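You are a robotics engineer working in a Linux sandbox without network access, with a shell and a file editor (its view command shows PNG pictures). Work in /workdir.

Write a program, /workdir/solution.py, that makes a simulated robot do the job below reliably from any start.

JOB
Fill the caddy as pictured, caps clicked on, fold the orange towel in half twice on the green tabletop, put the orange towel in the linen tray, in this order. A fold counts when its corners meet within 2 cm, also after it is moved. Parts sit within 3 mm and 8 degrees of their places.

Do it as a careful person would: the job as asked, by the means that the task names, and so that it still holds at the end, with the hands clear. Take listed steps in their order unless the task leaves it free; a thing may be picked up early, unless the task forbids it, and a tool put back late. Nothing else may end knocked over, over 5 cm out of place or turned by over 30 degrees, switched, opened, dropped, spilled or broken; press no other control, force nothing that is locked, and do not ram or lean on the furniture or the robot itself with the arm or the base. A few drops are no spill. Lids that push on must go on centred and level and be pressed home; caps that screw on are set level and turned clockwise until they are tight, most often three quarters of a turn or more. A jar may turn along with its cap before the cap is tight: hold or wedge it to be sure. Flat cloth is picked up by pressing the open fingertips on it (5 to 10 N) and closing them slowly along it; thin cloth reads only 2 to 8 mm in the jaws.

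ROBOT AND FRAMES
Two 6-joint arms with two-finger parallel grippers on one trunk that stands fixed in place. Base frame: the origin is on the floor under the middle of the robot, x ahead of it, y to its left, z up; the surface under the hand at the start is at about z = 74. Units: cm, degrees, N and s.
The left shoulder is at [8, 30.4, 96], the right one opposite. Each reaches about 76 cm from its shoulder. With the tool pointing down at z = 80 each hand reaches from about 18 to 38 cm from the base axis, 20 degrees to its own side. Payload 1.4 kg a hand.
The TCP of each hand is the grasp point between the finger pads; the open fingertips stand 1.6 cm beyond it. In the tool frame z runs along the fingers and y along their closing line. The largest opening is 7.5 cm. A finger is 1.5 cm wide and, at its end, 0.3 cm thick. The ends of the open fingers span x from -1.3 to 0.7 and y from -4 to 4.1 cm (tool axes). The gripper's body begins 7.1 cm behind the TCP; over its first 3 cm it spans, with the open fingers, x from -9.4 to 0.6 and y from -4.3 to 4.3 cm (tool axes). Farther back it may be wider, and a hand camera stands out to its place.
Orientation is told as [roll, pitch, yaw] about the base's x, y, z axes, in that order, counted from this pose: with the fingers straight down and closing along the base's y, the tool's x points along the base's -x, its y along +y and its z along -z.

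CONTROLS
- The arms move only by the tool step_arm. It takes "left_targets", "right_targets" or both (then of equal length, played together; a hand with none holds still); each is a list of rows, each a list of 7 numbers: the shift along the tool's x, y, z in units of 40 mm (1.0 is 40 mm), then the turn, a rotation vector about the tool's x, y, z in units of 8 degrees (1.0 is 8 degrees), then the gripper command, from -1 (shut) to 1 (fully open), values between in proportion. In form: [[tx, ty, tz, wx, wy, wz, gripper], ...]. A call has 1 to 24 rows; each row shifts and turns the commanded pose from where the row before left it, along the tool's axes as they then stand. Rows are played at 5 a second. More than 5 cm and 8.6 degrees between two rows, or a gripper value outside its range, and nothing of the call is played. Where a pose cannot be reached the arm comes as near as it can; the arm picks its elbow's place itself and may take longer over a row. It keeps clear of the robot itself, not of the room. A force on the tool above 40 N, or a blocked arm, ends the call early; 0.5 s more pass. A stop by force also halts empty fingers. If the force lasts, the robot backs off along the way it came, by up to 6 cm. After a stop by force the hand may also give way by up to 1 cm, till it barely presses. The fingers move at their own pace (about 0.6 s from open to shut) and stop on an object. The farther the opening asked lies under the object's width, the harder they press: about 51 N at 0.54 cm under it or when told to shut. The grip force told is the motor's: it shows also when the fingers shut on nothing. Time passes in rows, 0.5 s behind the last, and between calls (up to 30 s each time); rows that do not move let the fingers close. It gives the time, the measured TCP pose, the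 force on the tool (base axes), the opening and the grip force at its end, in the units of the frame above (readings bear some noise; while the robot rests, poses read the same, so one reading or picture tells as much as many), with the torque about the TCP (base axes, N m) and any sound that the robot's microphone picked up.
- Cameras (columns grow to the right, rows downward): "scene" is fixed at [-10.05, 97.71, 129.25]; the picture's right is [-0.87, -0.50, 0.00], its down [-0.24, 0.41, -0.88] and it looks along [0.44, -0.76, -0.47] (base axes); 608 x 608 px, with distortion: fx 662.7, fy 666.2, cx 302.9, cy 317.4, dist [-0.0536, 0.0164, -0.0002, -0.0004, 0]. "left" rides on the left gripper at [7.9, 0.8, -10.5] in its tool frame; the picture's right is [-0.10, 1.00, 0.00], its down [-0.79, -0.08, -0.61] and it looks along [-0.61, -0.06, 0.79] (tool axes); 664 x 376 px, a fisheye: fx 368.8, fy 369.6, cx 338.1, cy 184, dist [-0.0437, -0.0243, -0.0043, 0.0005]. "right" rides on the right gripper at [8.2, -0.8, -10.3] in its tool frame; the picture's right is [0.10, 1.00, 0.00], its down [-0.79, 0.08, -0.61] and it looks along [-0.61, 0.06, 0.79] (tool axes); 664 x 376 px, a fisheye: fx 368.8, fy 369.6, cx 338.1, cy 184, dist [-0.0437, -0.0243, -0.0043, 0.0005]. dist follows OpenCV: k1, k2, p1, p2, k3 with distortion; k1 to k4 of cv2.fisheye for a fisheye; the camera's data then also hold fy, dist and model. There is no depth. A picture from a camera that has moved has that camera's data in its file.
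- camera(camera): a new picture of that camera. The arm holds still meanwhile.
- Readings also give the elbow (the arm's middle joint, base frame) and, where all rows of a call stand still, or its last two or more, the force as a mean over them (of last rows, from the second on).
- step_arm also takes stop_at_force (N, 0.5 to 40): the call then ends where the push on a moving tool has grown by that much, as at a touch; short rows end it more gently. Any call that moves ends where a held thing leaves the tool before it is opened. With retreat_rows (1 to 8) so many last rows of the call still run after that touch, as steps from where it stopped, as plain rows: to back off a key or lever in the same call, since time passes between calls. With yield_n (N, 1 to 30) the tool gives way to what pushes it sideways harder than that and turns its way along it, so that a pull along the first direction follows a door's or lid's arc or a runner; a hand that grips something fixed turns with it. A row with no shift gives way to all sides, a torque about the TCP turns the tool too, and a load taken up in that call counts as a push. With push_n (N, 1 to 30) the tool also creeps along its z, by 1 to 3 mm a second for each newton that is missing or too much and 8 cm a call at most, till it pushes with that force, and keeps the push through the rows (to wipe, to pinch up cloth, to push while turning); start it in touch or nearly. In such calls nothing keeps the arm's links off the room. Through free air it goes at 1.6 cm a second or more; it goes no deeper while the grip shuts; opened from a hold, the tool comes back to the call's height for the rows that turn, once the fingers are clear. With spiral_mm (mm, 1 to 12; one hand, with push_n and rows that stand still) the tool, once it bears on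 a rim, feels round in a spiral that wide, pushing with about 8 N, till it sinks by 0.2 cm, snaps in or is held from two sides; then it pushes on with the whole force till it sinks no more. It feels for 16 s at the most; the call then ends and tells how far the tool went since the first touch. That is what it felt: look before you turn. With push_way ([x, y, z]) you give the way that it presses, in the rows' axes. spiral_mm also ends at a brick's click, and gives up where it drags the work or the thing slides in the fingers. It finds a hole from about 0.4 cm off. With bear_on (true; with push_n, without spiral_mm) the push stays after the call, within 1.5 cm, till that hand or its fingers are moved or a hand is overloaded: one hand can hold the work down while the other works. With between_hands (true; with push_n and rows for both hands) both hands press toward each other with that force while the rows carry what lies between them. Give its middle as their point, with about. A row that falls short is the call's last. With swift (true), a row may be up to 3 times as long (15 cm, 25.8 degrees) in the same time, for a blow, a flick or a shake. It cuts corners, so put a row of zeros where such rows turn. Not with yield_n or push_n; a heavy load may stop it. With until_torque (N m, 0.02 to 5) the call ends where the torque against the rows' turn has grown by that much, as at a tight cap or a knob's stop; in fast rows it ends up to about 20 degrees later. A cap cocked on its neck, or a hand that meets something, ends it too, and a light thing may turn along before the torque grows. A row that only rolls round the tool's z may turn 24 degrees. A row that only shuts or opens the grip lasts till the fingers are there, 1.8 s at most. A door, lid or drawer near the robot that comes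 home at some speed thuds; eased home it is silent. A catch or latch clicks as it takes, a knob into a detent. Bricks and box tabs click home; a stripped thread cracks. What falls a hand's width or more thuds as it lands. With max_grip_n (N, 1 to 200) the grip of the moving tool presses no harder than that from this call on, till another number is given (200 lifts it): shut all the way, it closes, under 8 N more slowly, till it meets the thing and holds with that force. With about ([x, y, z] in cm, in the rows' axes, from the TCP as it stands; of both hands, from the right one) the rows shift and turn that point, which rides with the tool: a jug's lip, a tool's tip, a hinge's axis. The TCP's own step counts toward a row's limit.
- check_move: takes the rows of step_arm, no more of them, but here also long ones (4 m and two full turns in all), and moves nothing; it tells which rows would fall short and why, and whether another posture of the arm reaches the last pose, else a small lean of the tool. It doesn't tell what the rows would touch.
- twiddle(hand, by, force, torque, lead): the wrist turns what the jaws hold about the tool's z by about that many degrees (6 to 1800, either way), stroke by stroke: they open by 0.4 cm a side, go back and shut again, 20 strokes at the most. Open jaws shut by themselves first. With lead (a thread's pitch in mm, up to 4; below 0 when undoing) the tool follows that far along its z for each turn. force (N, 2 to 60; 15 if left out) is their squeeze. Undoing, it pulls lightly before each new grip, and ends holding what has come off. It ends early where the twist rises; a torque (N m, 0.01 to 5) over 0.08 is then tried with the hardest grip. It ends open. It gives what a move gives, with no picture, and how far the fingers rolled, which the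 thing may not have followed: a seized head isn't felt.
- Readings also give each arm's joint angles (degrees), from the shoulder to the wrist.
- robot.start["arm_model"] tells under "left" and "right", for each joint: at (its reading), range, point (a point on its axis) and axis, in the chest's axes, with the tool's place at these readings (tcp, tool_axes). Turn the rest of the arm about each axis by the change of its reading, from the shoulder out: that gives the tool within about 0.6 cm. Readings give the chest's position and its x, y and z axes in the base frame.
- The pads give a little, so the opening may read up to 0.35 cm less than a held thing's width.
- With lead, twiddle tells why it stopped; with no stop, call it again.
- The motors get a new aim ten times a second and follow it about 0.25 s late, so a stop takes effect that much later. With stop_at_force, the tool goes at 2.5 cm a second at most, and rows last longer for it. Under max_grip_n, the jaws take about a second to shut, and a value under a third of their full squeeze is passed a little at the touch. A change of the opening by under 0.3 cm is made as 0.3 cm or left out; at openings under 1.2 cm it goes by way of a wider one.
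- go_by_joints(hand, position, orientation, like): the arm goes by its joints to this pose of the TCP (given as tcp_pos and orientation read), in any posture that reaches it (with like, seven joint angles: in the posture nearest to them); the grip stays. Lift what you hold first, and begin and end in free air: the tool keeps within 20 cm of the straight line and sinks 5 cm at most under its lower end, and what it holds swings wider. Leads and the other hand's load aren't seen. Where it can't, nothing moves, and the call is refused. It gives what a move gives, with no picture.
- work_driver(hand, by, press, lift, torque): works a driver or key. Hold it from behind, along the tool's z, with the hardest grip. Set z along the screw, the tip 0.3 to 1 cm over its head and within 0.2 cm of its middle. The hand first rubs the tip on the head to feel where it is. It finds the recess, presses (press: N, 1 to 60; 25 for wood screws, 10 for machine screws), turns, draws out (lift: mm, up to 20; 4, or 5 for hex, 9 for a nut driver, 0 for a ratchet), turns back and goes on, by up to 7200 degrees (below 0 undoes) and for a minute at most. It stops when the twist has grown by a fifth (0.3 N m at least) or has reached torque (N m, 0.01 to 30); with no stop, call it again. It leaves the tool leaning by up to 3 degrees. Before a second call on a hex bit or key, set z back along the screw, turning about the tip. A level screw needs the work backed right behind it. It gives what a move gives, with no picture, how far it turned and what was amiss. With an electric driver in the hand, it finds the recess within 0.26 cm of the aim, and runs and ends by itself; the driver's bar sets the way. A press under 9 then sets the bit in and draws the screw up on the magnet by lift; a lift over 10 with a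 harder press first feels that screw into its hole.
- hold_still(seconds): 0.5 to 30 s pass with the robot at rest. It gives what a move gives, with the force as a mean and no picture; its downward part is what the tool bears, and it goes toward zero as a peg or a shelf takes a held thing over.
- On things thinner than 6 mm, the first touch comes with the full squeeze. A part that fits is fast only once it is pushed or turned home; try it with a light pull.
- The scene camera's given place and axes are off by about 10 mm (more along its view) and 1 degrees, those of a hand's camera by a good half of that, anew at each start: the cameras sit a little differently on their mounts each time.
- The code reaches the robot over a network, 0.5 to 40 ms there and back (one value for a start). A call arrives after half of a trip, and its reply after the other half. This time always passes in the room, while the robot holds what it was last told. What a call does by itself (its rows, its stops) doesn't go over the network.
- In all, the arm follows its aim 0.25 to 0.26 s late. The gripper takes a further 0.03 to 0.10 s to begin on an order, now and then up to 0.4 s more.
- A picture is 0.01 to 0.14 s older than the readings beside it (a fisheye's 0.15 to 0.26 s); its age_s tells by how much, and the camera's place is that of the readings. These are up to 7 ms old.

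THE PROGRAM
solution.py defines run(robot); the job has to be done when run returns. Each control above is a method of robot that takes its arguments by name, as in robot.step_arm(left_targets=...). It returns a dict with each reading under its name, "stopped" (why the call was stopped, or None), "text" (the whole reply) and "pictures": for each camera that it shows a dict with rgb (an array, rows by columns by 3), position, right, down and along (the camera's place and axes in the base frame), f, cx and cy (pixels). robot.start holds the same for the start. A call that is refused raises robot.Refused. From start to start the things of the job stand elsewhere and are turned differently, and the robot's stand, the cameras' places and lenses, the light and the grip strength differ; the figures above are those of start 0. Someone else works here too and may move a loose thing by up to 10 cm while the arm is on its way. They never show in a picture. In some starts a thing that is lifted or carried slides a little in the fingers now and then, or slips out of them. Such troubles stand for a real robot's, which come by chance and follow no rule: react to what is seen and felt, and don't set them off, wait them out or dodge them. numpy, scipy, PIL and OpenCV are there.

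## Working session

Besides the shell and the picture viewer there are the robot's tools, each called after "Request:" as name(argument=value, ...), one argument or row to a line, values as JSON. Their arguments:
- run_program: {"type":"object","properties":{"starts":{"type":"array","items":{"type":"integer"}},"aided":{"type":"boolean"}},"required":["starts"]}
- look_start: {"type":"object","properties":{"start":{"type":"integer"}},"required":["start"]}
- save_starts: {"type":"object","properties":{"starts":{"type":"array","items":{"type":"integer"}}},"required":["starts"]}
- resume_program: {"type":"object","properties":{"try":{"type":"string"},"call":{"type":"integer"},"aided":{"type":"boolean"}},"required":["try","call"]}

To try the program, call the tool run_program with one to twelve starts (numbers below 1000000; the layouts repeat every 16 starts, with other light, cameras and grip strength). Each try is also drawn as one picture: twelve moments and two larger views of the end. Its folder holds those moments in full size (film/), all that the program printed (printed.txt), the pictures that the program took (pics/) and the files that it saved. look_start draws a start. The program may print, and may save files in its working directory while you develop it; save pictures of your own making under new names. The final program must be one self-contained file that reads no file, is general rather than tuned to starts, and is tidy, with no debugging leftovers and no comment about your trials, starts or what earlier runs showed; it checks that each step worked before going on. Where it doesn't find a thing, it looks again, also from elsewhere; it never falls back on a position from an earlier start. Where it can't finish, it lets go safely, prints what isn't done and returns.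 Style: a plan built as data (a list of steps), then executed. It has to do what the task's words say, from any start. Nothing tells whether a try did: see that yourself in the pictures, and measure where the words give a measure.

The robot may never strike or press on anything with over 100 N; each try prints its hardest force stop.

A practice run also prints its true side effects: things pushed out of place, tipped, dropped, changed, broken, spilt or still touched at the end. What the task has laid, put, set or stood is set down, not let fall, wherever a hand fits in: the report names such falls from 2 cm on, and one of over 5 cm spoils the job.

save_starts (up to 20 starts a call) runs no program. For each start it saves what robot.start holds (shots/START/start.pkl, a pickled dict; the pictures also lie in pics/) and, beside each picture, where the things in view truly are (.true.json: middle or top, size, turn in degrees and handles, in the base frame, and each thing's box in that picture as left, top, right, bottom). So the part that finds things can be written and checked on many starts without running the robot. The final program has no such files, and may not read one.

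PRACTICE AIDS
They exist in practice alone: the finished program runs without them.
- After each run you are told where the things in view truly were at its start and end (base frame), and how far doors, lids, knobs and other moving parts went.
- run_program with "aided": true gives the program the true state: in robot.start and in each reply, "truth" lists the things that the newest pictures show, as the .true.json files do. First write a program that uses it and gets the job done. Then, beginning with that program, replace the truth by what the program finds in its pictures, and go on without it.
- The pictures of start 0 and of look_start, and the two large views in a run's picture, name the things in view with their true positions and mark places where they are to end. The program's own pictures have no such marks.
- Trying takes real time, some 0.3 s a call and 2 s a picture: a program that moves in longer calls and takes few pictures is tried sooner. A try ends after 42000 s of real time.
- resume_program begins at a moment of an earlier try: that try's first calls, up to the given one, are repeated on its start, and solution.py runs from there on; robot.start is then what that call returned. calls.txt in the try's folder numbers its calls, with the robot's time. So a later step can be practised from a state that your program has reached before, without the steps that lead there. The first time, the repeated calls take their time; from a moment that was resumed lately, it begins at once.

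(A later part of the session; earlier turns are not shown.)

```bash
cd /workdir && cat src/40_scene.py src/50_reach.py
```

```text
# ---------------------------------------------------------------- where things are

class Scene:
    """A Kalman filter over both arms' errors and the spots of the things on the table."""

    def __init__(self, rig):
        self.rig, self.things = rig, job_things()
        self.caddy = self.things["caddy"]
        size = len(Arm.ERRORS)
        self.mean = np.r_[Arm.ERRORS, Arm.ERRORS, np.zeros(3 * len(self.things))]
        self.cov = np.diag(np.r_[Arm.SPREADS, Arm.SPREADS, np.ones(3 * len(self.things))] ** 2)
        for i, arm in enumerate(rig.arms):
            arm.index, arm.errors = np.arange(size) + i * size, self.mean[i * size:(i + 1) * size]
        for i, thing in enumerate(self.things.values()):
            first = 2 * size + 3 * i
            thing.index, thing.spot = np.arange(3) + first, self.mean[first:first + 3]

    def look(self, arm):
        """A new picture from a hand's camera, with that hand's fingers masked."""
        view = View(self.rig.robot.camera(camera=arm.name)["pictures"][arm.name])
        local, kept = arm.index[15:], math.exp(-arm.travelled / 45)
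        self.mean[local] *= kept
        self.cov[local] *= kept
        self.cov[:, local] *= kept
        self.cov[local, local] += (1 - kept ** 2) * Arm.SPREADS[15:] ** 2
        view.arm, view.pose, arm.travelled = arm, arm.camera(), 0.0
        fingers = finger_shape(round(max(arm.width, 0.0), 2))
        if arm.width > 3 and not self.held_by(arm):
            self.measure_fingers(view, fingers)
        robot = view.cover(fingers, arm.pose(), 5) | view.facing(FURNITURE[:1])
        view.labels[robot & view.showing(1 << DARK | 1 << GREY)] = UNSEEN
        view.labels[view.cover(fingers, arm.pose(), 1)] = UNSEEN
        return view

    def held_by(self, arm):
        return [thing for thing in self.things.values() if thing.holder is arm]

    def rates(self, view, where, index):
        """How the pose at which something appears in a picture changes with the state."""
        H, seen = np.zeros((6, len(self.mean))), where()
        for i in np.r_[view.arm.index, index].astype(int):
            self.mean[i] += 0.01
            H[:, i] = difference(view.pose @ inverse(view.arm.camera()) @ where(), seen) / 0.01
            self.mean[i] -= 0.01
        return H

    def correct(self, view, H, spread, step, information):
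        """Take in a fitted pose, which lies a step from the expected one."""
        prior = np.linalg.inv(spread)
        gain = self.cov @ H.T @ prior
        self.mean += gain @ step
        self.cov -= gain @ (spread - np.linalg.inv(prior + information)) @ gain.T
        view.pose = view.arm.camera()

    def measure_fingers(self, view, fingers):
        tool, H = view.arm.pose(), self.rates(view, view.arm.pose, [])
        spread = H @ self.cov @ H.T + np.linalg.inv(stiffness(0.12, 0.5))
        reach = 40 if spread[0, 0] > 0.1 else 10
        fit = fit_outline(view, fingers, tool, np.linalg.inv(spread), reach=reach, against_dark=True)
        if fit.good(35, 0.5):
            self.correct(view, H, spread, difference(fit.pose, tool), fit.information)

    def spread_of(self, view, thing):
        """The rates of a thing's apparent pose, and its covariance."""
        base = thing
        while isinstance(base.holder, Thing):
            base = base.holder
        H = self.rates(view, thing.pose, base.index)
        sight, size = thing.pose()[:3, 3] - view.eye, 2 * max(piece.radius for piece in thing.shape)
        noise = np.linalg.inv(stiffness(0.03, 0.25 + 5 / size) if base is thing else stiffness(0.15, 2.5))
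        noise[:3, :3] += np.outer(sight, sight) * (0.004 + 0.001 * norm(sight) / size) ** 2
        return H, H @ self.cov @ H.T + noise

    def around(self, view, thing):
        """The other things that may hide a part of this one."""
        middle = apply(thing.pose(), (0, 0, thing.height / 2))
        reach = max(piece.radius for piece in thing.shape) + 7
        return [(other.shape, other.pose()) for other in self.things.values() if other.found and other is not thing
                and norm(cross(other.pose()[:3, 3] - middle, unit(middle - view.eye))) < reach + 6 * (other is self.caddy)]

    def forget(self, thing, spot, shift=3.0, turn=15.0):
        """Start a thing's spot afresh."""
        thing.spot[:] = spot
        self.cov[thing.index] = self.cov[:, thing.index] = 0
        self.cov[thing.index, thing.index] = vec(shift, shift, turn) ** 2

    def measure(self, view, thing, start=None, share=0.6):
        """Fit a thing's outline from where it is expected, or from another start. Returns the fit, if it is sound."""
        expected = thing.pose()
        if not view.inside(view.project(apply(expected, (0, 0, thing.height / 2))), -25 - 20 * thing.height - 200 * (thing is self.caddy)):
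            return None
        H, spread = self.spread_of(view, thing)
        prior, others = np.linalg.inv(spread), self.around(view, thing)
        fit = fit_outline(view, thing.shape, expected if start is None else start, prior, others,
                          reach=10, centre=expected)
        step = difference(fit.pose, expected)
        inner = view.cover(thing.shape, fit.pose, -2) & (view.labels != UNSEEN)
        for shape, place in others:
            if norm(place[:3, 3] - view.eye) < norm(expected[:3, 3] - view.eye) + 4 and shape is not CADDY:
                inner &= ~view.cover(shape, place)
        filled = view.showing(thing.colours)[inner].sum() / max(inner.sum(), 1)
        enough = 0.4 * len(outline(view, thing.shape, fit.pose, others, whole=True)[0])
        surprise = step @ prior @ step
        glimpsed = start is None and thing.found and fit.good(30, 0.75) and surprise < 20
        if not (glimpsed or fit.good(max(12, min(enough, 110)), share)) or filled < 0.7 or surprise > 40:
            return None
        self.correct(view, H, spread, step, fit.information)
        return fit

    def find(self, view, thing, roam=0.0):
        """Look for a loose thing where it is expected, then round about. One that was moved gets a new spot."""
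        doubt = 0.0
        if thing.found:
            doubt = math.sqrt(np.trace(self.spread_of(view, thing)[1][:2, :2]))
            if doubt < 1.2 and self.measure(view, thing, share=0.7):
                return True
            centre, reach = thing.spot.copy(), max(roam, 1.5 + 3 * doubt)
        else:
            centre, reach = view.on_level(view.centre, TABLE_Z), 45.0
        old = self.mean.copy(), self.cov.copy()
        spots = self.candidates(view, thing, centre, reach)
        for spot in spots:
            spot[2] = thing.spot[2] + wrap(spot[2] - thing.spot[2], thing.period or 1e-6)
            if thing.found and self.measure(view, thing, on_table(*spot)):
                return True
        for spot in spots if not thing.found or (roam and doubt < 1.2) else []:
            self.forget(thing, spot)
            if self.measure(view, thing, share=0.68):
                thing.put_on(None, None)
                return True
            self.mean[:], self.cov = old[0], old[1].copy()
        thing.hints += [] if thing.found else spots[:2]
        return False

    def in_plain_sight(self, view, thing):
        """Whether nearly all of a thing would show in a picture."""
        points = np.vstack([piece.corners[::5] for piece in thing.shape])
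        eye_level = norm(thing.pose()[:3, 3] - view.eye)
        mask = view.labels == UNSEEN
        for shape, place in self.around(view, thing):
            if norm(place[:3, 3] - view.eye) < eye_level + 3 and shape is not CADDY:
                mask = mask | view.cover(shape, place)
        pixels = view.project(apply(thing.pose(), points))
        hidden = view.sample(mask.astype(np.float32), pixels[None]).ravel() > 0
        return eye_level < 48 and (view.inside(pixels, 4) & ~hidden).mean() > 0.9

    def candidates(self, view, thing, centre, reach):
        if thing is not self.caddy:
            yaws = np.arange(0, thing.period or 1, 10)
            return [spot for spot in search(view, thing.rough, centre, reach, yaws) if self.may_lie_at(spot)]
        rings = [(vec(*RINGS[name]), spot[:2]) for name, colour in COLOURS.items()
                 for spot in search(view, ring_shape(colour), centre, reach + 8, [0], 0.4)]
        pairs = []
        for (a, seen_a), (b, seen_b) in itertools.combinations(rings, 2):
            if norm(a - b) > 1 and abs(norm(seen_a - seen_b) / norm(a - b) - 1) < 0.17:
                yaw = bearing(seen_a - seen_b) - bearing(a - b)
                pairs.append((-norm(a - b), vec(*((seen_a + seen_b) / 2 - turn_z(yaw)[:2, :2] @ (a + b) / 2), yaw)))
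        return [spot for _, spot in sorted(pairs, key=lambda pair: pair[0])][:5]

    def may_lie_at(self, spot):
        """Loose things lie between the robot and the picture board, whose drawings are not to be taken for them."""
        x, y, _ = apply(inverse(self.caddy.pose()), (*spot[:2], TABLE_Z))
        return self.caddy.found and spot[0] > 12 and -34 < x < 8.5 and -50 < y < 30

    def update(self, view, wanted=None):
        """Find or refresh the loose things in a picture: the large ones, then with those masked the small ones."""
        seen, things = set(), list(self.things.values())
        for group in [things[:5]] + [[thing] for thing in things[5:]]:
            for thing in group:
                if thing.holder is None and thing.name != "coin":
                    due = thing.found and self.in_plain_sight(view, thing)
                    if self.find(view, thing, 14.0 if due or thing is wanted else 0.0):
                        seen.add(thing)
                    elif due and self.shows_table(view, thing):
                        thing.lose()
                elif thing.seated and thing.name.endswith("bottle") and self.measure(view, thing, share=0.7):
                    seen.add(thing)
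            for thing in group:
                if thing.found:
                    self.mask(view, thing)
        return seen

    def mask(self, view, thing):
        """Blank a thing out of a picture, but for what stands before it."""
        T, own = thing.pose(), np.zeros(view.labels.shape, bool)
        for colours in {piece.colours for piece in thing.shape}:
            own |= view.cover([piece for piece in thing.shape if piece.colours == colours], T, 2) & view.showing(colours or thing.colours)
        for shape, place in self.around(view, thing):
            if norm(place[:3, 3] - view.eye) < norm(T[:3, 3] - view.eye) + 6 * (thing is self.caddy) and shape is not CADDY:
                own &= ~view.cover(shape, place, 3)
        view.labels[own] = UNSEEN

    def glance(self):
        """Take hints of where missing things may be from the room's camera."""
        view = View(self.rig.robot.camera(camera="scene")["pictures"]["scene"])
        for thing in self.things.values():
            if thing.found:
                self.mask(view, thing)
        for thing in self.things.values():
            if not thing.found and thing.holder is None:
                thing.hints += self.candidates(view, thing, vec(40, 25), 45.0)[:2]

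    def shows_table(self, view, thing):
        """Whether there is bare table where a thing should surely be."""
        sure = np.trace(self.spread_of(view, thing)[1][:2, :2]) < 0.5
        return sure and (view.labels[view.cover(thing.shape, thing.pose())] == TABLE).mean() > 0.7

    def refit(self, view, thing, about, prior):
        """The pose of a thing that may be off the table, fitted about one of its points, or None."""
        others, expected = self.around(view, thing), thing.pose()
        if thing.name == "soap":
            view = copy.copy(view)
            white = view.cover(CADDY, self.caddy.pose(), 3) & view.showing(self.things["soap"].colours)
            beside = white & ~view.cover(thing.shape, expected, 10)
            if beside.sum() > 300:
                plain = white & (cv2.blur(view.creamy, (3, 3)) < np.median(view.creamy[beside]) + 0.2)
                view.labels = np.where(plain, OTHER, view.labels)
            others = [([piece.painted(OTHER) for piece in shape] if shape is CADDY else shape, T) for shape, T in others]
        shape = [piece.moved(-about) for piece in thing.shape]
        if thing.name == "brush":
            shape[1] = shape[1].painted(WOOD, YELLOW, ORANGE, OTHER)
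        for reach in (12, 30):
            fit = fit_outline(view, shape, expected @ pose(about), prior, others, reach=reach)
            if fit.good(12, 0.55):
                return fit.pose @ pose(-about)
        return None

    def measure_held(self, view, thing):
        """Refit how a thing sits in the fingers. Returns whether it showed."""
        tool = view.arm.pose()
        axes = np.kron(np.eye(2), tool[:3, :3])
        prior = axes @ stiffness((0.3, 0.1, 0.3), (1.5, 4, 0.7 if thing.period else 2)) @ axes.T
        seen = self.refit(view, thing, apply(inverse(thing.offset), PAD), prior)
        if seen is not None:
            thing.offset = inverse(tool) @ seen
        return seen is not None

    def measure_seated(self, view, thing):
        """Refit how a thing sits on another. Returns whether it showed."""
        seen = self.refit(view, thing, vec(0, 0, thing.height / 2), stiffness(0.25, 5))
        if seen is not None:
            thing.offset = inverse(thing.holder.pose()) @ seen
        return seen is not None
# ---------------------------------------------------------------- room for the hand

CRUISE = 90.0


@functools.lru_cache(maxsize=32)
def finger_points(opening):
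    points = []
    for z in np.arange(1.65, -6.5, -0.8):
        back = np.interp(-z, (-1.65, 0.62, 2.9, 4.9, 5.6), (-0.75, -2.55, -4.7, -7.7, -9.6))
        thickness = np.interp(-z, (-1.65, 0.62, 3.0, 6.0), (0.3, 0.7, 1.6, 2.4))
        for x in np.linspace(back, 0.55, 2 + int(0.55 - back)):
            outer = opening / 2 + np.interp(x, (back, 0.55), (0.3 + 0.25 * thickness, thickness))
            points += [(x, side * y, z) for side in (1, -1) for y in (opening / 2, outer)]
    return np.array(points)


def clearance(scene, T, opening, between=()):
    """How near the hand at T comes to anything but the table. The fingers may touch what is between them."""
    body = apply(T, HAND_BODY)
    points = np.vstack([body, apply(T, finger_points(round(opening, 1)))])
    gaps = [from_trunk(points) - 0.5, body[:, 2].min() - TABLE_Z - 0.8]
    if scene.caddy.found:
        local = apply(inverse(scene.caddy.pose()), points)
        gaps.append((0.8 * (7.5 + 0.73 * local[:, 2] - local[:, 0])).min())
    for thing in scene.things.values():
        if thing.found and not isinstance(thing.holder, Arm):
            local = apply(inverse(thing.pose()), body if thing in between else points)
            local = local[np.linalg.norm(local, axis=1) < 18]
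            low = 2.1 if thing is scene.caddy else 0.0
            gaps += [piece.gap(local).min() for piece in thing.shape if len(local) and piece.high[2] > low]
    return min(gaps)


def facing(arm, point):
    """The hand's most natural yaw at a point."""
    return float(np.clip(0.6 * bearing(point - arm.kin.points[0]), -45, 45))


def in_line_of_sight(scene, eye, point):
    """Whether neither the robot nor a tall thing stands between an eye and a point."""
    rays = unit(point + np.array([(0, 0, 0), (0, 0, TABLE_Z - point[2])]) - eye)
    solids = [(piece, np.eye(4)) for piece in FURNITURE]
    solids += [(piece, thing.pose()) for thing in scene.things.values() if thing.found and thing.height > 5
               and not isinstance(thing.holder, Arm) and norm((thing.pose()[:3, 3] - point)[:2]) > 2 for piece in thing.shape[:3]]
    return all(piece.entry(apply(inverse(T), eye), rays @ T[:3, :3]).min() > norm(point - eye) for piece, T in solids)


def vantage(scene, arm, point, height, pitch=-5.0, yaw=None):
    """A free pose, with the TCP at a height, from which the hand's camera has a point well in view."""
    yaw = facing(arm, point) if yaw is None else yaw
    choices = itertools.product((0, 15, -15, 30, -30, 50, -50, 75, -75, 100, -100), (0, 10, -10, -20, 20), (25, 18, 32), (0, 4))
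    hidden = []
    for turn, lean, angle, rise in sorted(choices, key=lambda c: abs(c[0]) + 1.5 * abs(c[1]) + 2 * abs(c[2] - 25) + 6 * c[3]):
        R = tool_axes(0, pitch + lean, yaw + turn)
        eye, ray = R @ arm.mount[:3, 3], R @ vec(-math.sin(math.radians(angle)), 0, math.cos(math.radians(angle)))
        if ray[2] < -0.3:
            T = pose(point - eye - ray * (point[2] - eye[2] - height - rise) / ray[2], R)
            clear = in_line_of_sight(scene, T[:3, 3] + eye, point)
            if (clear or not hidden) and clearance(scene, T, WIDEST) > 1.5 and arm.reaches(T):
                if clear:
                    return T
                hidden.append(T)
    if not hidden:
        raise Trouble(f"the {arm.name} hand finds no place to look at {point.round()} from")
    return hidden[0]


# A grip: the height of the point taken on the thing, that point in the tool's frame, the jaws' width for each
# turn of the hand against the thing (None: any turn), the squeeze, the room beside the fingers, the best pitch.
Grip = namedtuple("Grip", "height point widths force room pitch")

# A hold: the hand's poses in the frames of the thing and of its seat, and the jaws' width on it and before.
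Hold = namedtuple("Hold", "pick place width opening gaps cost")


def comfort(gap):
    return float(np.interp(gap, (-1, 0, 0.5, 1.5), (-6, -2, -0.4, 0)))


def choose_hold(scene, arm, thing, grip, base, seat, ways_in, shunned=()):
    """How to take a thing and seat it upright, with the most room for the hand at both ends.

    ways_in are the poses, in the seat's frame, that the thing passes on its way there.
    """
    thin, lying = thing.name == "coin", thing.pose()
    between = (thing, thing.holder, None if base is scene.caddy else base)

    def best(at, turn, roll, pitch, opening, tried=()):
        ranked, upright = [], bearing(at[:3, 0])
        for yaw in range(-120, 121, 10) if turn is None else [wrap(upright + turn)]:
            R = tool_axes(roll, pitch, yaw)
            T = pose(apply(at, (0, 0, grip.height)) - R @ grip.point, R)
            gap = clearance(scene, T, opening, between)
            repeats = sum(math.degrees(norm(rotvec(R @ other.T))) < 14 for other in tried)
            hidden = at is lying and not in_line_of_sight(scene, apply(T, arm.mount[:3, 3]) + 3 * UP, at[:3, 3] + UP)
            cost = abs(wrap(yaw - facing(arm, at[:3, 3]))) / 150 + 0.8 * repeats + 0.5 * hidden - comfort(gap)
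            ranked.append((cost, gap, T))
        for cost, gap, T in sorted(ranked, key=lambda entry: entry[0]):
            passed = [shifted(T, 5 * UP)] if at is lying else [at @ way @ inverse(at) @ T for way in ways_in]
            if gap > -0.6 and arm.reaches(T, *passed, margin=3.0):
                least = min(gap, clearance(scene, passed[-1], opening, between))
                return cost + comfort(gap) - comfort(least), least, inverse(at) @ T
        return math.inf, None, None

    def cheapest(entries):
        return min(entries, key=lambda entry: entry[0])

    def taken(turns, width, roll, pitches):
        entries = []
        for room, turn, pitch in itertools.product((grip.room, 0.55 * grip.room), turns, pitches):
            opening = min(WIDEST, width + 2 * room)
            cost, gap, T = best(lying, turn, roll, pitch, opening, shunned)
            entries.append((cost + 0.6 * (grip.room - room) + abs(pitch - grip.pitch) / 120, gap, T, opening))
        return cheapest(entries)

    options, pitches = [], range(30, -51, -5)
    any_way = taken((0, 180), grip.widths[0], 0, pitches) if thin else None
    for (turn, width), pitch in itertools.product(grip.widths.items(), pitches):
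        turns = [None] if turn is None else [turn, turn + 180]
        for roll in range(-12, 13, 3) if thin else (0, 8, -8) if turn else (0,):
            cost, gap, place = cheapest(best(seat, way, roll, pitch, width + 0.5) for way in turns)
            if place is not None:
                pick = any_way or taken(turns, width, roll, [pitch])
                cost += pick[0] + abs(pitch - grip.pitch) / 120 + abs(roll) / 30 + 0.3 * bool(turn)
                options.append((cost, Hold(pick[2], place, width, pick[3], (pick[1], gap), cost)))
    cost, hold = min(options, key=lambda entry: entry[0], default=(math.inf, None))
    return hold if cost < math.inf else None


def free_spots(scene, thing):
    """Places on the table that are easy to reach, the clearest first."""
    others = np.array([other.pose()[:3, 3] for other in scene.things.values() if other.found and other is not thing])
    others = np.vstack([others, apply(scene.caddy.pose(), lattice((-6, 6), (-11, 11), (0, 0), 4))])
    spots = lattice((30, 42), (10, 50), (TABLE_Z, TABLE_Z), 2.0)
    room = np.linalg.norm((spots[:, None] - others)[..., :2], axis=2).min(axis=1)
    worth = np.minimum(room, 11) - 0.1 * np.linalg.norm(spots - thing.pose()[:3, 3], axis=1)
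    return [spots[i] for i in np.argsort(-worth) if scene.may_lie_at(spots[i] + (-3, 3, 0))]
```

```bash
cd /workdir && cat dev/dbg.py dev/e11.py dev/sum.py dev/c3.py dev/mont.py dev/ed.py
```

```text
import time,pickle
np.set_printoptions(suppress=True,linewidth=250,precision=2)
NAMES={'caddy':'shower caddy','blue bottle':'shampoo bottle','green bottle':'shower gel bottle','pink bottle':'conditioner bottle','mug':'tooth mug','blue cap':'blue bottle cap','green cap':'green bottle cap','pink cap':'pink bottle cap','soap':'guest soap','brush':'small nail brush','coin holder':'token holder','coin':'shower coin'}
TRUTH={};SNAPS=[];KEYS=set()
_print=print;LOG=open('log.txt','w')
def note(*a): _print('  [%d]'%(len(SNAPS)-1),*a,file=LOG,flush=True)
def print(*a): note('##',*a);_print(' '.join(map(str,a))[:150])
def snapshot(sc):
    return dict(mean=sc.mean.copy(),cov=sc.cov.copy(),arms={a.name:{k:copy.deepcopy(v) for k,v in vars(a).items() if k not in('errors','index','kin')} for a in sc.rig.arms},
        things={n:(t.holder.name if t.holder else None,t.offset,t.placed,t.seated) for n,t in sc.things.items()})
_look=Scene.look
def _look2(self,arm):
    rb=self.rig.robot;snap=snapshot(self);snap['arm']=arm.name
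    class P:
        def camera(s,camera):
            p=rb.camera(camera=camera);snap['truth']=p.get('truth',[]);snap['pic']={k:v for k,v in p['pictures'][camera].items() if k!='rgb'};return p
    self.rig.robot=P()
    try: v=_look(self,arm)
    finally: self.rig.robot=rb
    for t in snap['truth']: TRUTH[t['name']]=t
    v.number=len(SNAPS);SNAPS.append(snap);cv2.imwrite('r%03d.png'%v.number,v.rgb[...,::-1].astype(np.uint8));return v
Scene.look=_look2
_update=Scene.update
def _update2(self,view,wanted=None):
    seen=_update(self,view,wanted)
    im=np.ascontiguousarray(view.rgb[...,::-1].astype(np.uint8))
    for t in self.things.values():
        if t.found:
            for x in outline(view,t.shape,t.pose(),self.around(view,t))[1]: cv2.circle(im,tuple(np.rint(x*16).astype(int)),10,(0,0,255) if t in seen else (255,255,0),-1,cv2.LINE_AA,4)
    cv2.imwrite('o%03d.jpg'%view.number,im[::-1,::-1])
    return seen
Scene.update=_update2
_take=Rig.take
def _take2(self,reply):
    new=[k for k in reply if not k.startswith(('left','right','chest')) and k not in('stopped','text','t','pictures','truth','stops so far')]
    if new: note('REPLY t',reply.get('t'),{k:reply[k] for k in new})
    _take(self,reply)
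Rig.take=_take2
def tru(n): return np.array(TRUTH[NAMES[n]]['centre']) if NAMES[n] in TRUTH else np.zeros(3)
def dump(): pickle.dump(SNAPS,open('snaps.pkl','wb'))
def run(robot):
    rig=Rig(robot);sc=Scene(rig);F=Filler(rig,sc);arm=rig.left
    try:
        for a in rig.arms: rig.settle(a)
        rig.travel(rig.right,station(*PARK['right']),95)
        F.survey()
        for seat in SEATS:
            note(seat.thing)
            try: F.fill(seat);note('TRUE rel',tru(seat.thing)-tru(seat.base),TRUTH.get(NAMES[seat.thing],{}).get('tilt'),'caddy',tru('caddy'))
            except Trouble as e: print('TROUBLE',e)
    finally: dump()
import sys,re,glob
NOM={'blue bottle':(3.3,7.19,4.2),'green bottle':(3.3,.98,4.2),'pink bottle':(3.3,-5.23,4.2),'soap':(-3.17,1.63,.2),'brush':(-3.17,-5.06,.4),'mug':(-3,7.77,2.6),'coin':(3.23,-9.7,.4)}
for d in sorted(glob.glob('runs/%s*'%sys.argv[1])):
    L=open(d+'/log.txt').read().splitlines();cur=None;out=[];blk=[]
    def flush():
        if cur is None: return
        pecks=[l for l in blk if 'peck' in l];tr=[l for l in blk if 'TRUE' in l];bad=[l for l in blk if '##' in l or 'ASTRAY' in l or 'failed' in l or 'refused' in l]
        ok=False
        if tr:
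            v=list(map(float,re.search(r'rel \[(.*?)\]',tr[0]).group(1).split()));n=NOM.get(cur,(0,0,5));ok=max(abs(a-b) for a,b in zip(v,n))<0.3
        if ok and len(pecks)==1 and not bad: out.append(cur+' ok')
        else:
            out.append('\n  %s %s\n'%(cur,'OK' if ok else 'BAD')+'\n'.join('     '+re.sub(' +',' ',l)[:150] for l in [l for l in blk if not re.search('press|bring|down|snap',l)][:int(sys.argv[2]) if len(sys.argv)>2 else 12])+'\n')
    for l in L:
        m=re.fullmatch(r'\s*\[\d+\] ((\w+ (bottle|cap))|soap|brush|mug|coin|towel)',l)
        if m:
            flush();cur=m.group(1);blk=[]
            if cur=='towel': cur=None;break
        else: blk.append(l)
    flush();print(d,', '.join(out))
exec(open('/workdir/dev/rp.py').read())
def load(run,lay):
    S=pickle.load(open('runs/%s/snaps.pkl'%run,'rb'));rb,rig,sc=fresh(lay)
    return S,rig,sc,lambda i: restore(rb,rig,sc,S[i],'runs/%s/r%03d.png'%(run,i))
if __name__=='__main__':
  S,rig,sc,go=load('015_start25',9)
  for i in range(41,50):
    a=go(i);print(i,a.q,a.aim,a.pose()[:3,3],a.kin.forward(a.aim)[:3,3],a.adrift)
  print(a.kin.limits)
  for i in range(28,35):
    a=go(i);print(i,a.errors,sc.caddy.spot)
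  S,rig,sc,go=load('015_start32',0)
  for i in list(range(57,69))+list(range(74,82)):
    a=go(i);n='soap' if i<70 else 'brush';t=sc.things[n];tr={x['name']:x for x in S[i]['truth']}
    C=inverse(sc.caddy.pose());x=tr.get(NAMES[n]);c=tr.get(NAMES['caddy'])
    print(i,'est',(C@t.pose())[:3,3],Rotation.from_matrix((C@t.pose())[:3,:3]).as_euler('xyz',True),'tool',tool_angles((C@a.pose())[:3,:3]),'true',x and c and (np.array(x['centre'])-c['centre'],x['yaw'],x.get('tilt'),c['yaw']))
import sys,cv2,numpy as np
def mont(files,out,cols=2,scale=1.0,rot=False):
    ims=[];files=[f for f in files if not isinstance(f,str) or __import__("os").path.exists(f)]
    for f in files:
        im=cv2.imread(f) if isinstance(f,str) else f
        if rot: im=im[::-1,::-1].copy()
        im=cv2.resize(im,None,fx=scale,fy=scale,interpolation=cv2.INTER_CUBIC if scale>1 else cv2.INTER_AREA)
        if isinstance(f,str): cv2.putText(im,f.split('/')[-1][:-4],(3,12),0,0.4,(0,255,255),1)
        ims.append(im)
    h=max(i.shape[0] for i in ims);w=max(i.shape[1] for i in ims)
    rows=(len(ims)+cols-1)//cols
    M=np.zeros((h*rows,w*cols,3),np.uint8)
    for k,im in enumerate(ims): M[k//cols*h:k//cols*h+im.shape[0],k%cols*w:k%cols*w+im.shape[1]]=im
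    cv2.imwrite(out,M)
if __name__=='__main__':
    mont(sys.argv[5:],sys.argv[1],int(sys.argv[2]),float(sys.argv[3]),sys.argv[4]=='r')
class Ed:
    def __init__(s,f): s.f='/workdir/'+f;s.s=open(s.f).read()
    def rep(s,a,b):
        assert s.s.count(a)==1,(s.s.count(a),a);s.s=s.s.replace(a,b);return s
    def between(s,a,b,new):
        i=s.s.index(a);j=s.s.index(b,i) if b else len(s.s);s.s=s.s[:i]+new+s.s[j:];return s
    def __enter__(s): return s
    def __exit__(s,t,*a):
        if t is None: open(s.f,'w').write(s.s)
```

View /workdir/start0/pics/000_scene.png

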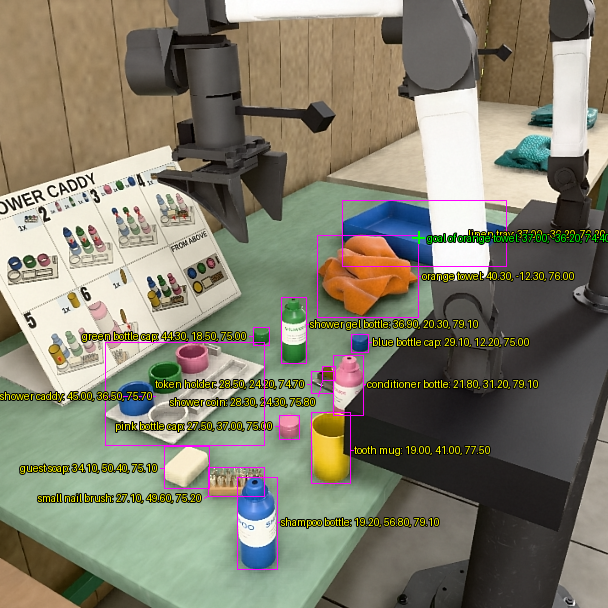

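```bash
cd /workdir && python3 dev/sum.py 018 14; cat dev/rp.py; ls shots/0 shots/0/pics; cat shots/0/pics/*scene*.true.json | head -c 5000
```

```text
runs/018_start19 blue bottle ok, green bottle ok, pink bottle ok, blue cap ok, green cap ok, pink cap ok, 
  soap OK
      [53] took 4.96 [1.87 0.34 1.07] [ -0.07 -15.28 2.02] [ -0. -15. -0.2] [-0.01 0.03 -0.15]
      [57] peck [-0.2 0. 0. ] [0.28 0.07 1.64] [1.34 0.07 1.46] seen [1.26 0.12 1.3 ] 3.5 [-5.6 -0.3 9.7]
      [59] peck [-0.35 -0.1 0. ] [ 0.33 -0.01 1.77] [ 1.22 -0.02 1.64] seen [1.28 0.06 1.65] 3.8 [-6.5 -1.6 9.2]
      [61] peck [-0.5 0.1 0. ] [-0.01 0.12 1.53] [1.21 0.13 1.45] seen [1.26 0.2 1.47] 3.3 [-5.2 0. 8.4]
      [63] peck [-0.5 0. 0. ] [0.05 0.06 1.58] [1.16 0.14 1.4 ] seen [1.17 0.19 1.32] 4.3 [-3.7 -0.6 9.5]
      [65] peck [-0.5 -0.22 0. ] [-0.18 -0.2 1.16] [ 0.22 -0.22 1.01] seen [ 0.19 -0.19 1.02] 1.8 [-2.8 -0.1 9. ]
      [67] peck [-0.5 0.22 0. ] [-0.14 0.28 1.34] [0.46 0.33 1.2 ] seen [0.43 0.39 1.18] 2.3 [-6.4 -1.5 9.1]
      [69] peck [-0.5 0. 0. ] [-0.54 -0.08 1.34] [0.64 0.15 1.1 ] seen [0.59 0.11 1.05] 2.7 [-2.5 -0.6 5.9]
      [69] ## soap: it does not go in
      [73] took 4.96 [1.89 0.34 1.87] [ -0.14 -15.05 2.72] [ 0. -15. -0.21] [-0.15 0.04 -0.15]
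      [77] peck [-0.2 0. 0. ] [-0.23 0.09 1.12] [ 0.02 -0.03 0.01] seen [0.03 0.03 0.04] 1.5 [-1.6 0.8 3.3]
      [78] check [-0.01 0.04 -0.15] 1.0 [ 1. -0.01 -0.02] False
      [78] TRUE rel [-3.2 1.6 0.2] 0 caddy [50. 26.6 75.7]
, 
  brush OK
      [80] ASTRAY ["left hand out of reach, approached as far as the arm can: row 2 (row 2: the arm would meet the robot's body; short by 0.5 cm and 0.0 de
      [80] ## brush: the arm did not follow
      [83] took 2.36 [2.67 1.27 2.29] [ 0.64 29.91 -54.67] [ 0. 30. -90.22] [-0. -0. -0.03]
      [87] peck [-0.2 0. 0. ] [-0.13 -0.02 1.36] [-0.11 0.01 0.21] seen [-0.1 0.04 0.19] 0.4 [-4.5 1.4 2.7]
      [90] check failed
      [90] TRUE rel [-3.3 -5. 0.4] 0 caddy [50.1 26.6 75.7]
, mug ok, coin ok
runs/018_start25 
  blue bottle OK
      [5] took 3.64 [4.11 3.03 0.46] [ -0.32 -34.65 6.5 ] [ -0. -35. -0.25] [ 0.06 0.14 -0.11]
      [9] peck [0. 0. 0.] [0.34 0.05 3.52] [0.52 0.36 2.31] seen [0.34 0.37 2.42] 0.6 [-5. -0.5 2.8]
      [11] peck [ 0. -0.1 0. ] [ 0.3 -0.08 3.27] [0.48 0.01 1.65] seen [ 0.36 -0.03 1.61] 0.3 [-1.2 0.3 0.9]
      [12] check [-0.25 0.03 0.19] 0.3 [ 1. -0. 0.] False
      [12] TRUE rel [3.3 7.2 4.2] 0 caddy [60. 31.5 75.7]
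, 
  green bottle OK
      [15] took 3.64 [4.14 1.45 0.36] [ -0.15 -30.22 0.14] [ -0. -30. -0.01] [-0.06 0.08 -0.3 ]
      [19] peck [0. 0. 0.] [0.25 0.04 3.41] [-0.11 0.1 0.7 ] seen [ 0.17 -0.04 0.72] 1.1 [-0.7 0.3 -0.3]
      [20] check [-0.62 -0.01 0.03] 2.8 [ 1. -0. -0.05] False
      [20] ## green bottle: it sits askew
      [23] took 3.71 [1.5 1.52 0.68] [ -4.69 -37.46 40.88] [ -0. -35. 0.04] [ 0.12 0.08 -0.14]
      [27] peck [0. 0. 0.] [0.23 0.02 3.28] [-0.6 0.12 0.48] seen [-0.71 0.06 0.49] 1.2 [-3.1 0.3 0.5]
      [28] check [-0.16 0.03 0.06] 0.1 [ 1. -0. -0.] False
      [28] TRUE rel [3.3 1.1 4.2] 0 caddy [60. 31.5 75.7]
, pink bottle ok, 
  blue cap OK
      [39] took 2.62 [3.32 2.57 0.47] [ -0.12 -34.62 17.9 ] [ 0. -35. -0.15] [ 0.05 0.08 -0.06]
      [43] peck [0. 0. 0.] [-0.57 0.01 1.51] [0.42 0.22 0.95] seen [0.59 0.15 1.02] 1.6 [4.3 1.6 1.2]
      [45] peck [-0.15 -0.1 0. ] [-0.72 -0.16 1.55] [ 0.23 -0. 0.47] seen [ 0.33 -0.08 0.5 ] 1.2 [3.7 0.8 0.3]
      [46] check [ 0.19 -0.05 -0.15] 1.2 [ 1. -0.02 0.02] True
      [46] TRUE rel [0. 0. 5.] 0 caddy [60. 31.5 75.7]
, 
  green cap OK
      [49] took 2.62 [3.1 2.57 0.43] [ 0.74 -35.65 9.86] [ 0. -35. -0.04] [ 0.01 -0.09 -0.22]
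      [53] peck [0. 0. 0.] [-0.45 -0.05 1.76] [0.46 0.07 1.07] seen [0.53 0.13 1.02] 1.8 [0.4 1.5 3.5]
      [55] peck [-0.15 -0.1 0. ] [-0.71 -0.24 1.82] [0.16 0.05 0.27] seen [ 0.21 -0.03 0.22] 0.7 [-0.7 0.2 3. ]
      [56] check [ 0.25 0.02 -0.2 ] 1.2 [ 1. -0.03 0.02] True
      [56] TRUE rel [0. 0. 5.] 0 caddy [60. 31.5 75.7]
, pink cap ok, soap ok, 
  brush OK
      [75] took 2.38 [3.52 0.86 1.59] [ -8.22 -25.22 -21.34] [ -8. -25. 88.62] [ 0.03 0.13 -0.28]
      [76] ## brush: the left hand cannot reach [58.6 25.1 80.8]
      [80] took 2.35 [5.44 0.6 1.67] [ 8.51 -25.89 -21.91] [ 8. -25. -91.41] [ 0.5 -0.06 -0.41]
      [84] peck [-0.2 0. 0. ] [0.03 0.1 1.72] [0.11 0.06 0.83] seen [0.15 0.29 0.72] 1.9 [4.5 0.6 0.6]
      [86] peck [-0.2 -0.1 0. ] [-0.22 -0.04 0.71] [-0.04 -0.02 0.36] seen [-0.06 0. 0.31] 0.2 [-1.8 1.7 5.1]
      [89] check failed
      [89] TRUE rel [-3.3 -5.1 0.4] 0 caddy [60. 31.5 75.7]
, mug ok, coin ok
runs/018_start28 blue bottle ok, green bottle ok, pink bottle ok, 
  blue cap OK
      [49] took 2.59 [1.38 2.63 0.51] [ -0.22 -10.16 -79.33] [ 0. -10. 0.06] [-0.08 0.05 -0.15]
      [53] peck [0. 0. 0.] [-0.34 -0.03 1.92] [ 0.25 -0.07 0.56] seen [ 0.33 -0.07 0.58] 1.1 [-1.3 -0.6 0.3]
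      [55] peck [ 0. -0.1 0. ] [-0.33 -0.1 1.95] [ 0.19 -0.1 0.47] seen [ 0.26 -0.12 0.52] 0.8 [-0.7 0.2 0.9]
      [56] check [-0.02 -0.03 -0.07] 0.4 [ 1. -0.01 -0. ] True
      [56] TRUE rel [0. 0. 5.] 0 caddy [49.9 21.5 75.7]
, green cap ok, pink cap ok, 
  soap OK
      [75] took 4.93 [2.06 0.4 1.31] [ 0.06 -19.85 92. ] [ 0. -20. 0.62] [ 0.02 -0.09 -0.05]
      [79] peck [-0.2 0. 0. ] [-0.23 -0.01 1.13] [-0.06 0.01 0.61] seen [-0.04 -0. 0.65] 1.2 [-2.1 0.2 6. ]
      [81] peck [-0.2 -0.1 0. ] [-0.06 -0.05 0.99] [ 0.26 -0.08 0.94] seen [ 0.22 -0.08 0.91] 0.7 [0.3 1. 7.5]
      [83] peck [-0.2 0.1 0. ] [-0.27 0.01 1.2 ] [-0.1 0.07 0.63] seen [-0.1 0.1 0.65] 1.3 [-2.5 -0.6 5.1]
      [85] peck [-0.2 0. 0. ] [-0.3 -0.08 1.16] [ 0.51 -0.1 1.01] seen [ 0.57 -0.09 0.98] 1.2 [-6.4 2.2 6.4]
      [87] peck [-0.35 -0.22 0. ] [-0.34 -0.13 1.07] [ 0.04 -0.06 0.81] seen [ 0. -0.02 0.77] 0.9 [-1.9 -0.7 6.5]
      [89] peck [-0.35 0.22 0. ] [-0.45 0.24 1.07] [-0.33 0.22 0.91] seen [-0.36 0.22 0.9 ] 0.3 [-5.6 -1. 7. ]
      [91] peck [-0.35 0. 0. ] [-0.34 0.14 1.15] [-0.18 -0.02 0.24] seen [-0.23 -0. 0.21] 0.4 [-2.5 1.4 3.2]
      [92] check [-0.18 -0.02 0. ] 1.8 [ 1. -0.01 -0.03] False
      [92] TRUE rel [-3.3 1.6 0.2] 0 caddy [49.9 21.5 75.7]
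, 
  brush OK
      [95] took 2.34 [6.06 0.67 1.56] [ 8.38 -19.38 -5.9 ] [ 8. -20. -89.35] [-0.39 -0.27 -0.21]
      [99] peck [-0.2 0. 0. ] [-0.18 -0.02 1.08] [-0.1 -0.11 0.59] seen [-0.1 -0.07 0.62] 0.8 [-2.2 0.9 3.6]
      [101] peck [-0.2 -0.1 0. ] [-0.12 -0.03 1.2 ] [ 0.03 -0.1 0.69] seen [-0.04 -0.05 0.62] 0.4 [-1.9 1.3 4.8]
      [103] peck [-0.2 0.1 0. ] [-0.18 0.05 1.11] [-0.11 0.05 0.87] seen [-0.21 0.06 0.82] 0.4 [-0.6 -0.9 4.6]
      [105] peck [-0.2 0. 0. ] [-0.22 0. 1.35] [-0.22 -0.02 0.9 ] seen [-0.28 0.02 0.88] 0.5 [-5.5 1.2 7.3]
      [107] peck [-0.2 -0.22 0. ] [ 0.18 -0.3 1.09] [ 0.26 -0.4 0.91] seen [ 0.19 -0.34 0.87] 1.0 [ 1. -0.5 6.5]
      [109] peck [-0.2 0.22 0. ] [-0.21 0.37 1.07] [-0.06 0.32 0.68] seen [-0.08 0.38 0.71] 0.2 [ 0.3 -0.6 5.1]
      [111] peck [-0.2 0. 0. ] [-0.15 0.07 1.15] [-0.06 -0.01 0.78] seen [-0.07 -0.04 0.74] 0.5 [0.5 0.3 7.6]
      [111] ## brush: it does not go in
      [115] took 2.38 [5.81 0.86 1.72] [ -8.22 -24.72 -6.74] [ -8. -25. 90.47] [-0.29 0.15 -0.24]
      [119] peck [-0.2 0. 0. ] [-0.17 -0.01 1.22] [-0.13 0.01 0.65] seen [-0.14 0.03 0.67] 0.4 [-3.8 -0.1 4.2]
      [121] peck [-0.2 -0.1 0. ] [-0.24 -0.09 1.02] [-0.11 -0.16 0.76] seen [-0.15 -0.08 0.76] 0.3 [ 1. -1.1 4.6]
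      [123] peck [-0.2 0.1 0. ] [-0.07 0.16 0.99] [-0.02 0.08 0.83] seen [-0.16 0.12 0.77] 0.6 [ 5.3 -3.6 7.2]
      [125] peck [-0.2 0. 0. ] [-0.13 -0.02 1.34] [-0.05 -0.08 0.67] seen [-0.15 -0.02 0.63] 0.7 [-1.1 0.7 5. ]
, mug ok, coin ok
runs/018_start32 blue bottle ok, green bottle ok, pink bottle ok, blue cap ok, green cap ok, pink cap ok, 
  soap OK
      [68] took 4.97 [3.18 0.4 0.9 ] [ 0.51 -19.87 0.77] [ 0. -20. -0.96] [-0.1 -0.07 -0.29]
      [72] peck [-0.2 0. 0. ] [-0.14 -0.04 1.14] [1.02 0.49 0.9 ] seen [1.27 0.44 0.98] 2.9 [-1.7 -0.6 6.2]
      [74] peck [-0.35 -0.1 0. ] [-0.36 -0.03 1.06] [1.02 0.27 0.93] seen [1.12 0.3 1.06] 2.4 [-5.4 -1.2 5.7]
      [76] peck [-0.5 0.1 0. ] [-0.57 0.21 1.11] [0.83 0.34 0.98] seen [0.91 0.31 1.07] 2.2 [-5.8 -2.7 8.3]
      [78] peck [-0.5 0. 0. ] [-0.59 -0.01 1.13] [0.22 0.2 0.77] seen [0.17 0.16 0.77] 1.8 [-3.4 -0.1 8.7]
      [80] peck [-0.5 -0.22 0. ] [-0.49 -0.21 1.19] [ 0.09 -0.13 0.91] seen [ 0.1 -0.23 0.94] 1.4 [-2. -0.1 9.9]
      [82] peck [-0.5 0.22 0. ] [-0.5 0.27 1.29] [0.11 0.53 0.9 ] seen [0.13 0.56 0.92] 1.2 [-2.8 1.2 9.7]
      [84] peck [-0.5 0. 0. ] [-0.54 0.04 1.28] [0.13 0.19 0.53] seen [0.15 0.13 0.56] 1.5 [-3.5 -0.5 6.7]
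      [85] check [-0. 0.1 -0.03] 0.5 [ 1. -0.01 -0.01] False
      [85] TRUE rel [-3.1 1.8 0.2] 0 caddy [45. 36.5 75.7]
, 
  brush BAD
      [88] took 6.32 [4.34 0.25 1.76] [ 0.63 -19.59 -58.9 ] [ 0. -20. -0.95] [-0.22 -0.52 0.1 ]
      [92] peck [-0.2 0. 0. ] [-0.19 0.1 1.25] [0.1 0.07 0.59] seen [0.16 0.09 0.63] 1.5 [-2. 0.5 7.2]
      [94] peck [-0.2 -0.1 0. ] [-0.25 -0.08 0.92] [-0.11 -0.07 0.6 ] seen [-0.24 -0.06 0.69] 0.5 [-3.2 0. 6. ]
      [96] peck [-0.2 0.1 0. ] [-0.16 0.12 0.97] [0.13 0.11 0.73] seen [0.18 0.11 0.78] 0.8 [-5.8 -0.8 9.7]
      [98] peck [-0.2 0. 0. ] [-0.14 -0.04 1.01] [0.15 0.1 0.73] seen [0.18 0.08 0.75] 1.0 [-2.5 -1.3 9. ]
      [100] peck [-0.2 -0.22 0. ] [-0.33 -0.17 1.06] [-0.1 -0.2 0.72] seen [-0.1 -0.2 0.75] 0.4 [-5. 0.8 11.4]
      [102] peck [-0.2 0.22 0. ] [-0.15 0.19 1.23] [0.04 0.21 0.52] seen [0.1 0.2 0.56] 0.4 [-3.4 -0.3 8.8]
      [105] check failed
      [105] TRUE rel [-3.2 -4.9 0.8] 8 caddy [45. 36.5 75.7]
, 
  mug OK
      [106] ## mug: it does not show where it was
      [108] ## mug: it has been moved
      [109] ## mug: it has been moved
      [112] took 4.86 [1.46 1.45 0.32] [ -0.21 -14.86 -14.08] [ -0. -15. 0.] [-0.03 0.05 -0.03]
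      [116] peck [0. 0. 0.] [0.22 0.1 2.07] [0.19 0.15 0.15] seen [0.21 0.09 0.17] 0.3 [-1.7 0.3 2.2]
      [117] check [ 0.25 0.06 -0.16] 1.7 [1. 0.02 0.03] False
      [117] TRUE rel [-3. 7.8 2.6] 0 caddy [45. 36.5 75.7]
, coin ok
exec(open('/workdir/dev/vt.py').read())
import json,os
NAMES={'caddy':'shower caddy','blue bottle':'shampoo bottle','green bottle':'shower gel bottle','pink bottle':'conditioner bottle','mug':'tooth mug','blue cap':'blue bottle cap','green cap':'green bottle cap','pink cap':'pink bottle cap','soap':'guest soap','brush':'small nail brush','coin holder':'token holder','coin':'shower coin'}
def note(*a): print(' ',*a)
class Fake:
    def __init__(s,start): s.start=start
    def camera(s,camera): return {'pictures':{camera:s.p}}
def loadpic(f):
    p=json.load(open(f[:-4]+'.json'));p['rgb']=cv2.imread(f)[...,::-1];return p
def fresh(layout):
    start=pickle.load(open('/workdir/shots/%d/start.pkl'%layout,'rb'));rb=Fake(start);rig=Rig(rb);return rb,rig,Scene(rig)
def feed(rb,rig,f,width=7.5):
    arm=rig.left if 'left' in f else rig.right
    p=loadpic(f);T=camera_pose(p)@inverse(arm.mount)
    turn=-bearing(T[:3,3]-arm.kin.points[0]);q=arm.kin.solve(T,vec(turn,20,85,65,90,wrap(turn+bearing(-T[:3,0]))),-5)
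    arm.travelled=norm(q-arm.q);arm.way=np.sign(q-arm.q).astype(int);arm.q=q;arm.width=width;rb.p=p;return arm
def pics(run,cam='left'): return sorted(glob.glob('/workdir/runs/%s/pics/*_%s.png'%(run,cam)))[1:]
def restore(rb,rig,sc,snap,f):
    sc.mean[:]=snap['mean'];sc.cov=snap['cov'].copy()
    for a in rig.arms: vars(a).update(copy.deepcopy(snap['arms'][a.name]))
    for n,(h,o,pl,*se) in snap['things'].items():
        t=sc.things[n];t.holder=None if h is None else sc.things.get(h) or getattr(rig,h);t.offset=o;t.placed=pl;t.seated=se[0] if se else h in('caddy',)
    rb.p=dict(snap['pic'],rgb=cv2.imread(f)[...,::-1]);return getattr(rig,snap['arm'])
shots/0:
pics
start.pkl

shots/0/pics:
000_left.json
000_left.png
000_left.true.json
000_right.json
000_right.png
000_right.true.json
000_scene.json
000_scene.png
000_scene.true.json
{"time_s": 0.0, "things": [{"name": "shampoo bottle", "centre": [19.2, 56.8, 79.1], "size": [3.8, 3.8, 10.2], "yaw": -134.0, "tilt": 0, "foot_top_z": [74.0, 84.2], "box": [237, 477, 277, 569]}, {"name": "shower gel bottle", "centre": [36.9, 20.3, 79.1], "size": [3.8, 3.8, 10.2], "yaw": 151.0, "tilt": 0, "foot_top_z": [74.0, 84.2], "box": [281, 297, 306, 363]}, {"name": "conditioner bottle", "centre": [21.8, 31.2, 79.1], "size": [3.8, 3.8, 10.2], "yaw": 36.0, "tilt": 0, "foot_top_z": [74.0, 84.2], "box": [333, 355, 363, 415]}, {"name": "tooth mug", "centre": [19.0, 41.0, 77.5], "size": [5.0, 4.9, 7.0], "yaw": -3.0, "tilt": 0, "foot_top_z": [74.0, 81.0], "box": [311, 412, 350, 483]}, {"name": "guest soap", "centre": [34.1, 50.4, 75.1], "size": [5.0, 3.4, 2.2], "yaw": -88.0, "tilt": 0, "foot_top_z": [74.0, 76.2], "box": [164, 446, 209, 488]}, {"name": "small nail brush", "centre": [27.1, 49.6, 75.2], "size": [6.4, 2.4, 2.5], "yaw": 32.0, "tilt":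 0, "foot_top_z": [74.0, 76.5], "box": [208, 467, 264, 496]}, {"name": "shower coin", "centre": [28.3, 24.3, 75.8], "size": [0.3, 2.6, 2.6], "yaw": -100.0, "tilt": 10, "foot_top_z": [74.3, 77.3], "box": [322, 366, 335, 380]}, {"name": "blue bottle cap", "centre": [29.1, 12.2, 75.0], "size": [2.7, 2.7, 2.0], "yaw": 49.0, "tilt": 0, "foot_top_z": [74.0, 76.0], "box": [351, 334, 368, 352]}, {"name": "green bottle cap", "centre": [44.3, 18.5, 75.0], "size": [2.7, 2.7, 2.0], "yaw": 83.0, "tilt": 0, "foot_top_z": [74.0, 76.0], "box": [253, 327, 269, 345]}, {"name": "pink bottle cap", "centre": [27.5, 37.0, 75.0], "size": [2.7, 2.7, 2.0], "yaw": 96.0, "tilt": 0, "foot_top_z": [74.0, 76.0], "box": [279, 415, 299, 439]}, {"name": "orange towel", "centre": [40.3, -12.3, 76.0], "corners": [[30.5, -15.4, 74.4], [47.7, -24.2, 74.3], [44.4, -2.9, 75.9], [33.3, 2.5, 74.3]], "top_z": 79.9, "own_corners": [[39.9, -6.4, 74.2], [48.2, -20.5, 74.3], [40.5, -25.2, 75.0], [33.3, 2.5, 74.3]], "lies_open": 0.26, "box": [317, 235, 418, 317]}, {"name": "green tabletop", "top": [47.0, -1.0, 74.0], "size": [132.0, 68.0], "yaw": 90.0}, {"name": "kit basket", "top": [37.0, -36.2, 74.4], "size": [20.4, 30.4], "yaw": -98.0}, {"name": "linen tray", "centre": [37.0, -36.2, 76.2], "size": [21.0, 31.0, 4.5], "yaw": -98.0, "tilt": 0, "foot_top_z": [74.0, 78.5], "box": [342, 200, 506, 266]}, {"name": "token holder", "centre": [28.5, 24.2, 74.7], "size": [3.0, 4.0, 1.4], "yaw": -100.0, "tilt": 0, "foot_top_z": [74.0, 75.4], "box": [311, 371, 333, 393]}, {"name": "shower caddy", "centre": [45.0, 36.5, 75.7], "size": [21.6, 12.4, 3.4], "yaw": -90.0, "tilt": 0, "foot_top_z": [74.0, 77.4], "box": [105, 342, 264, 445]}]}
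```

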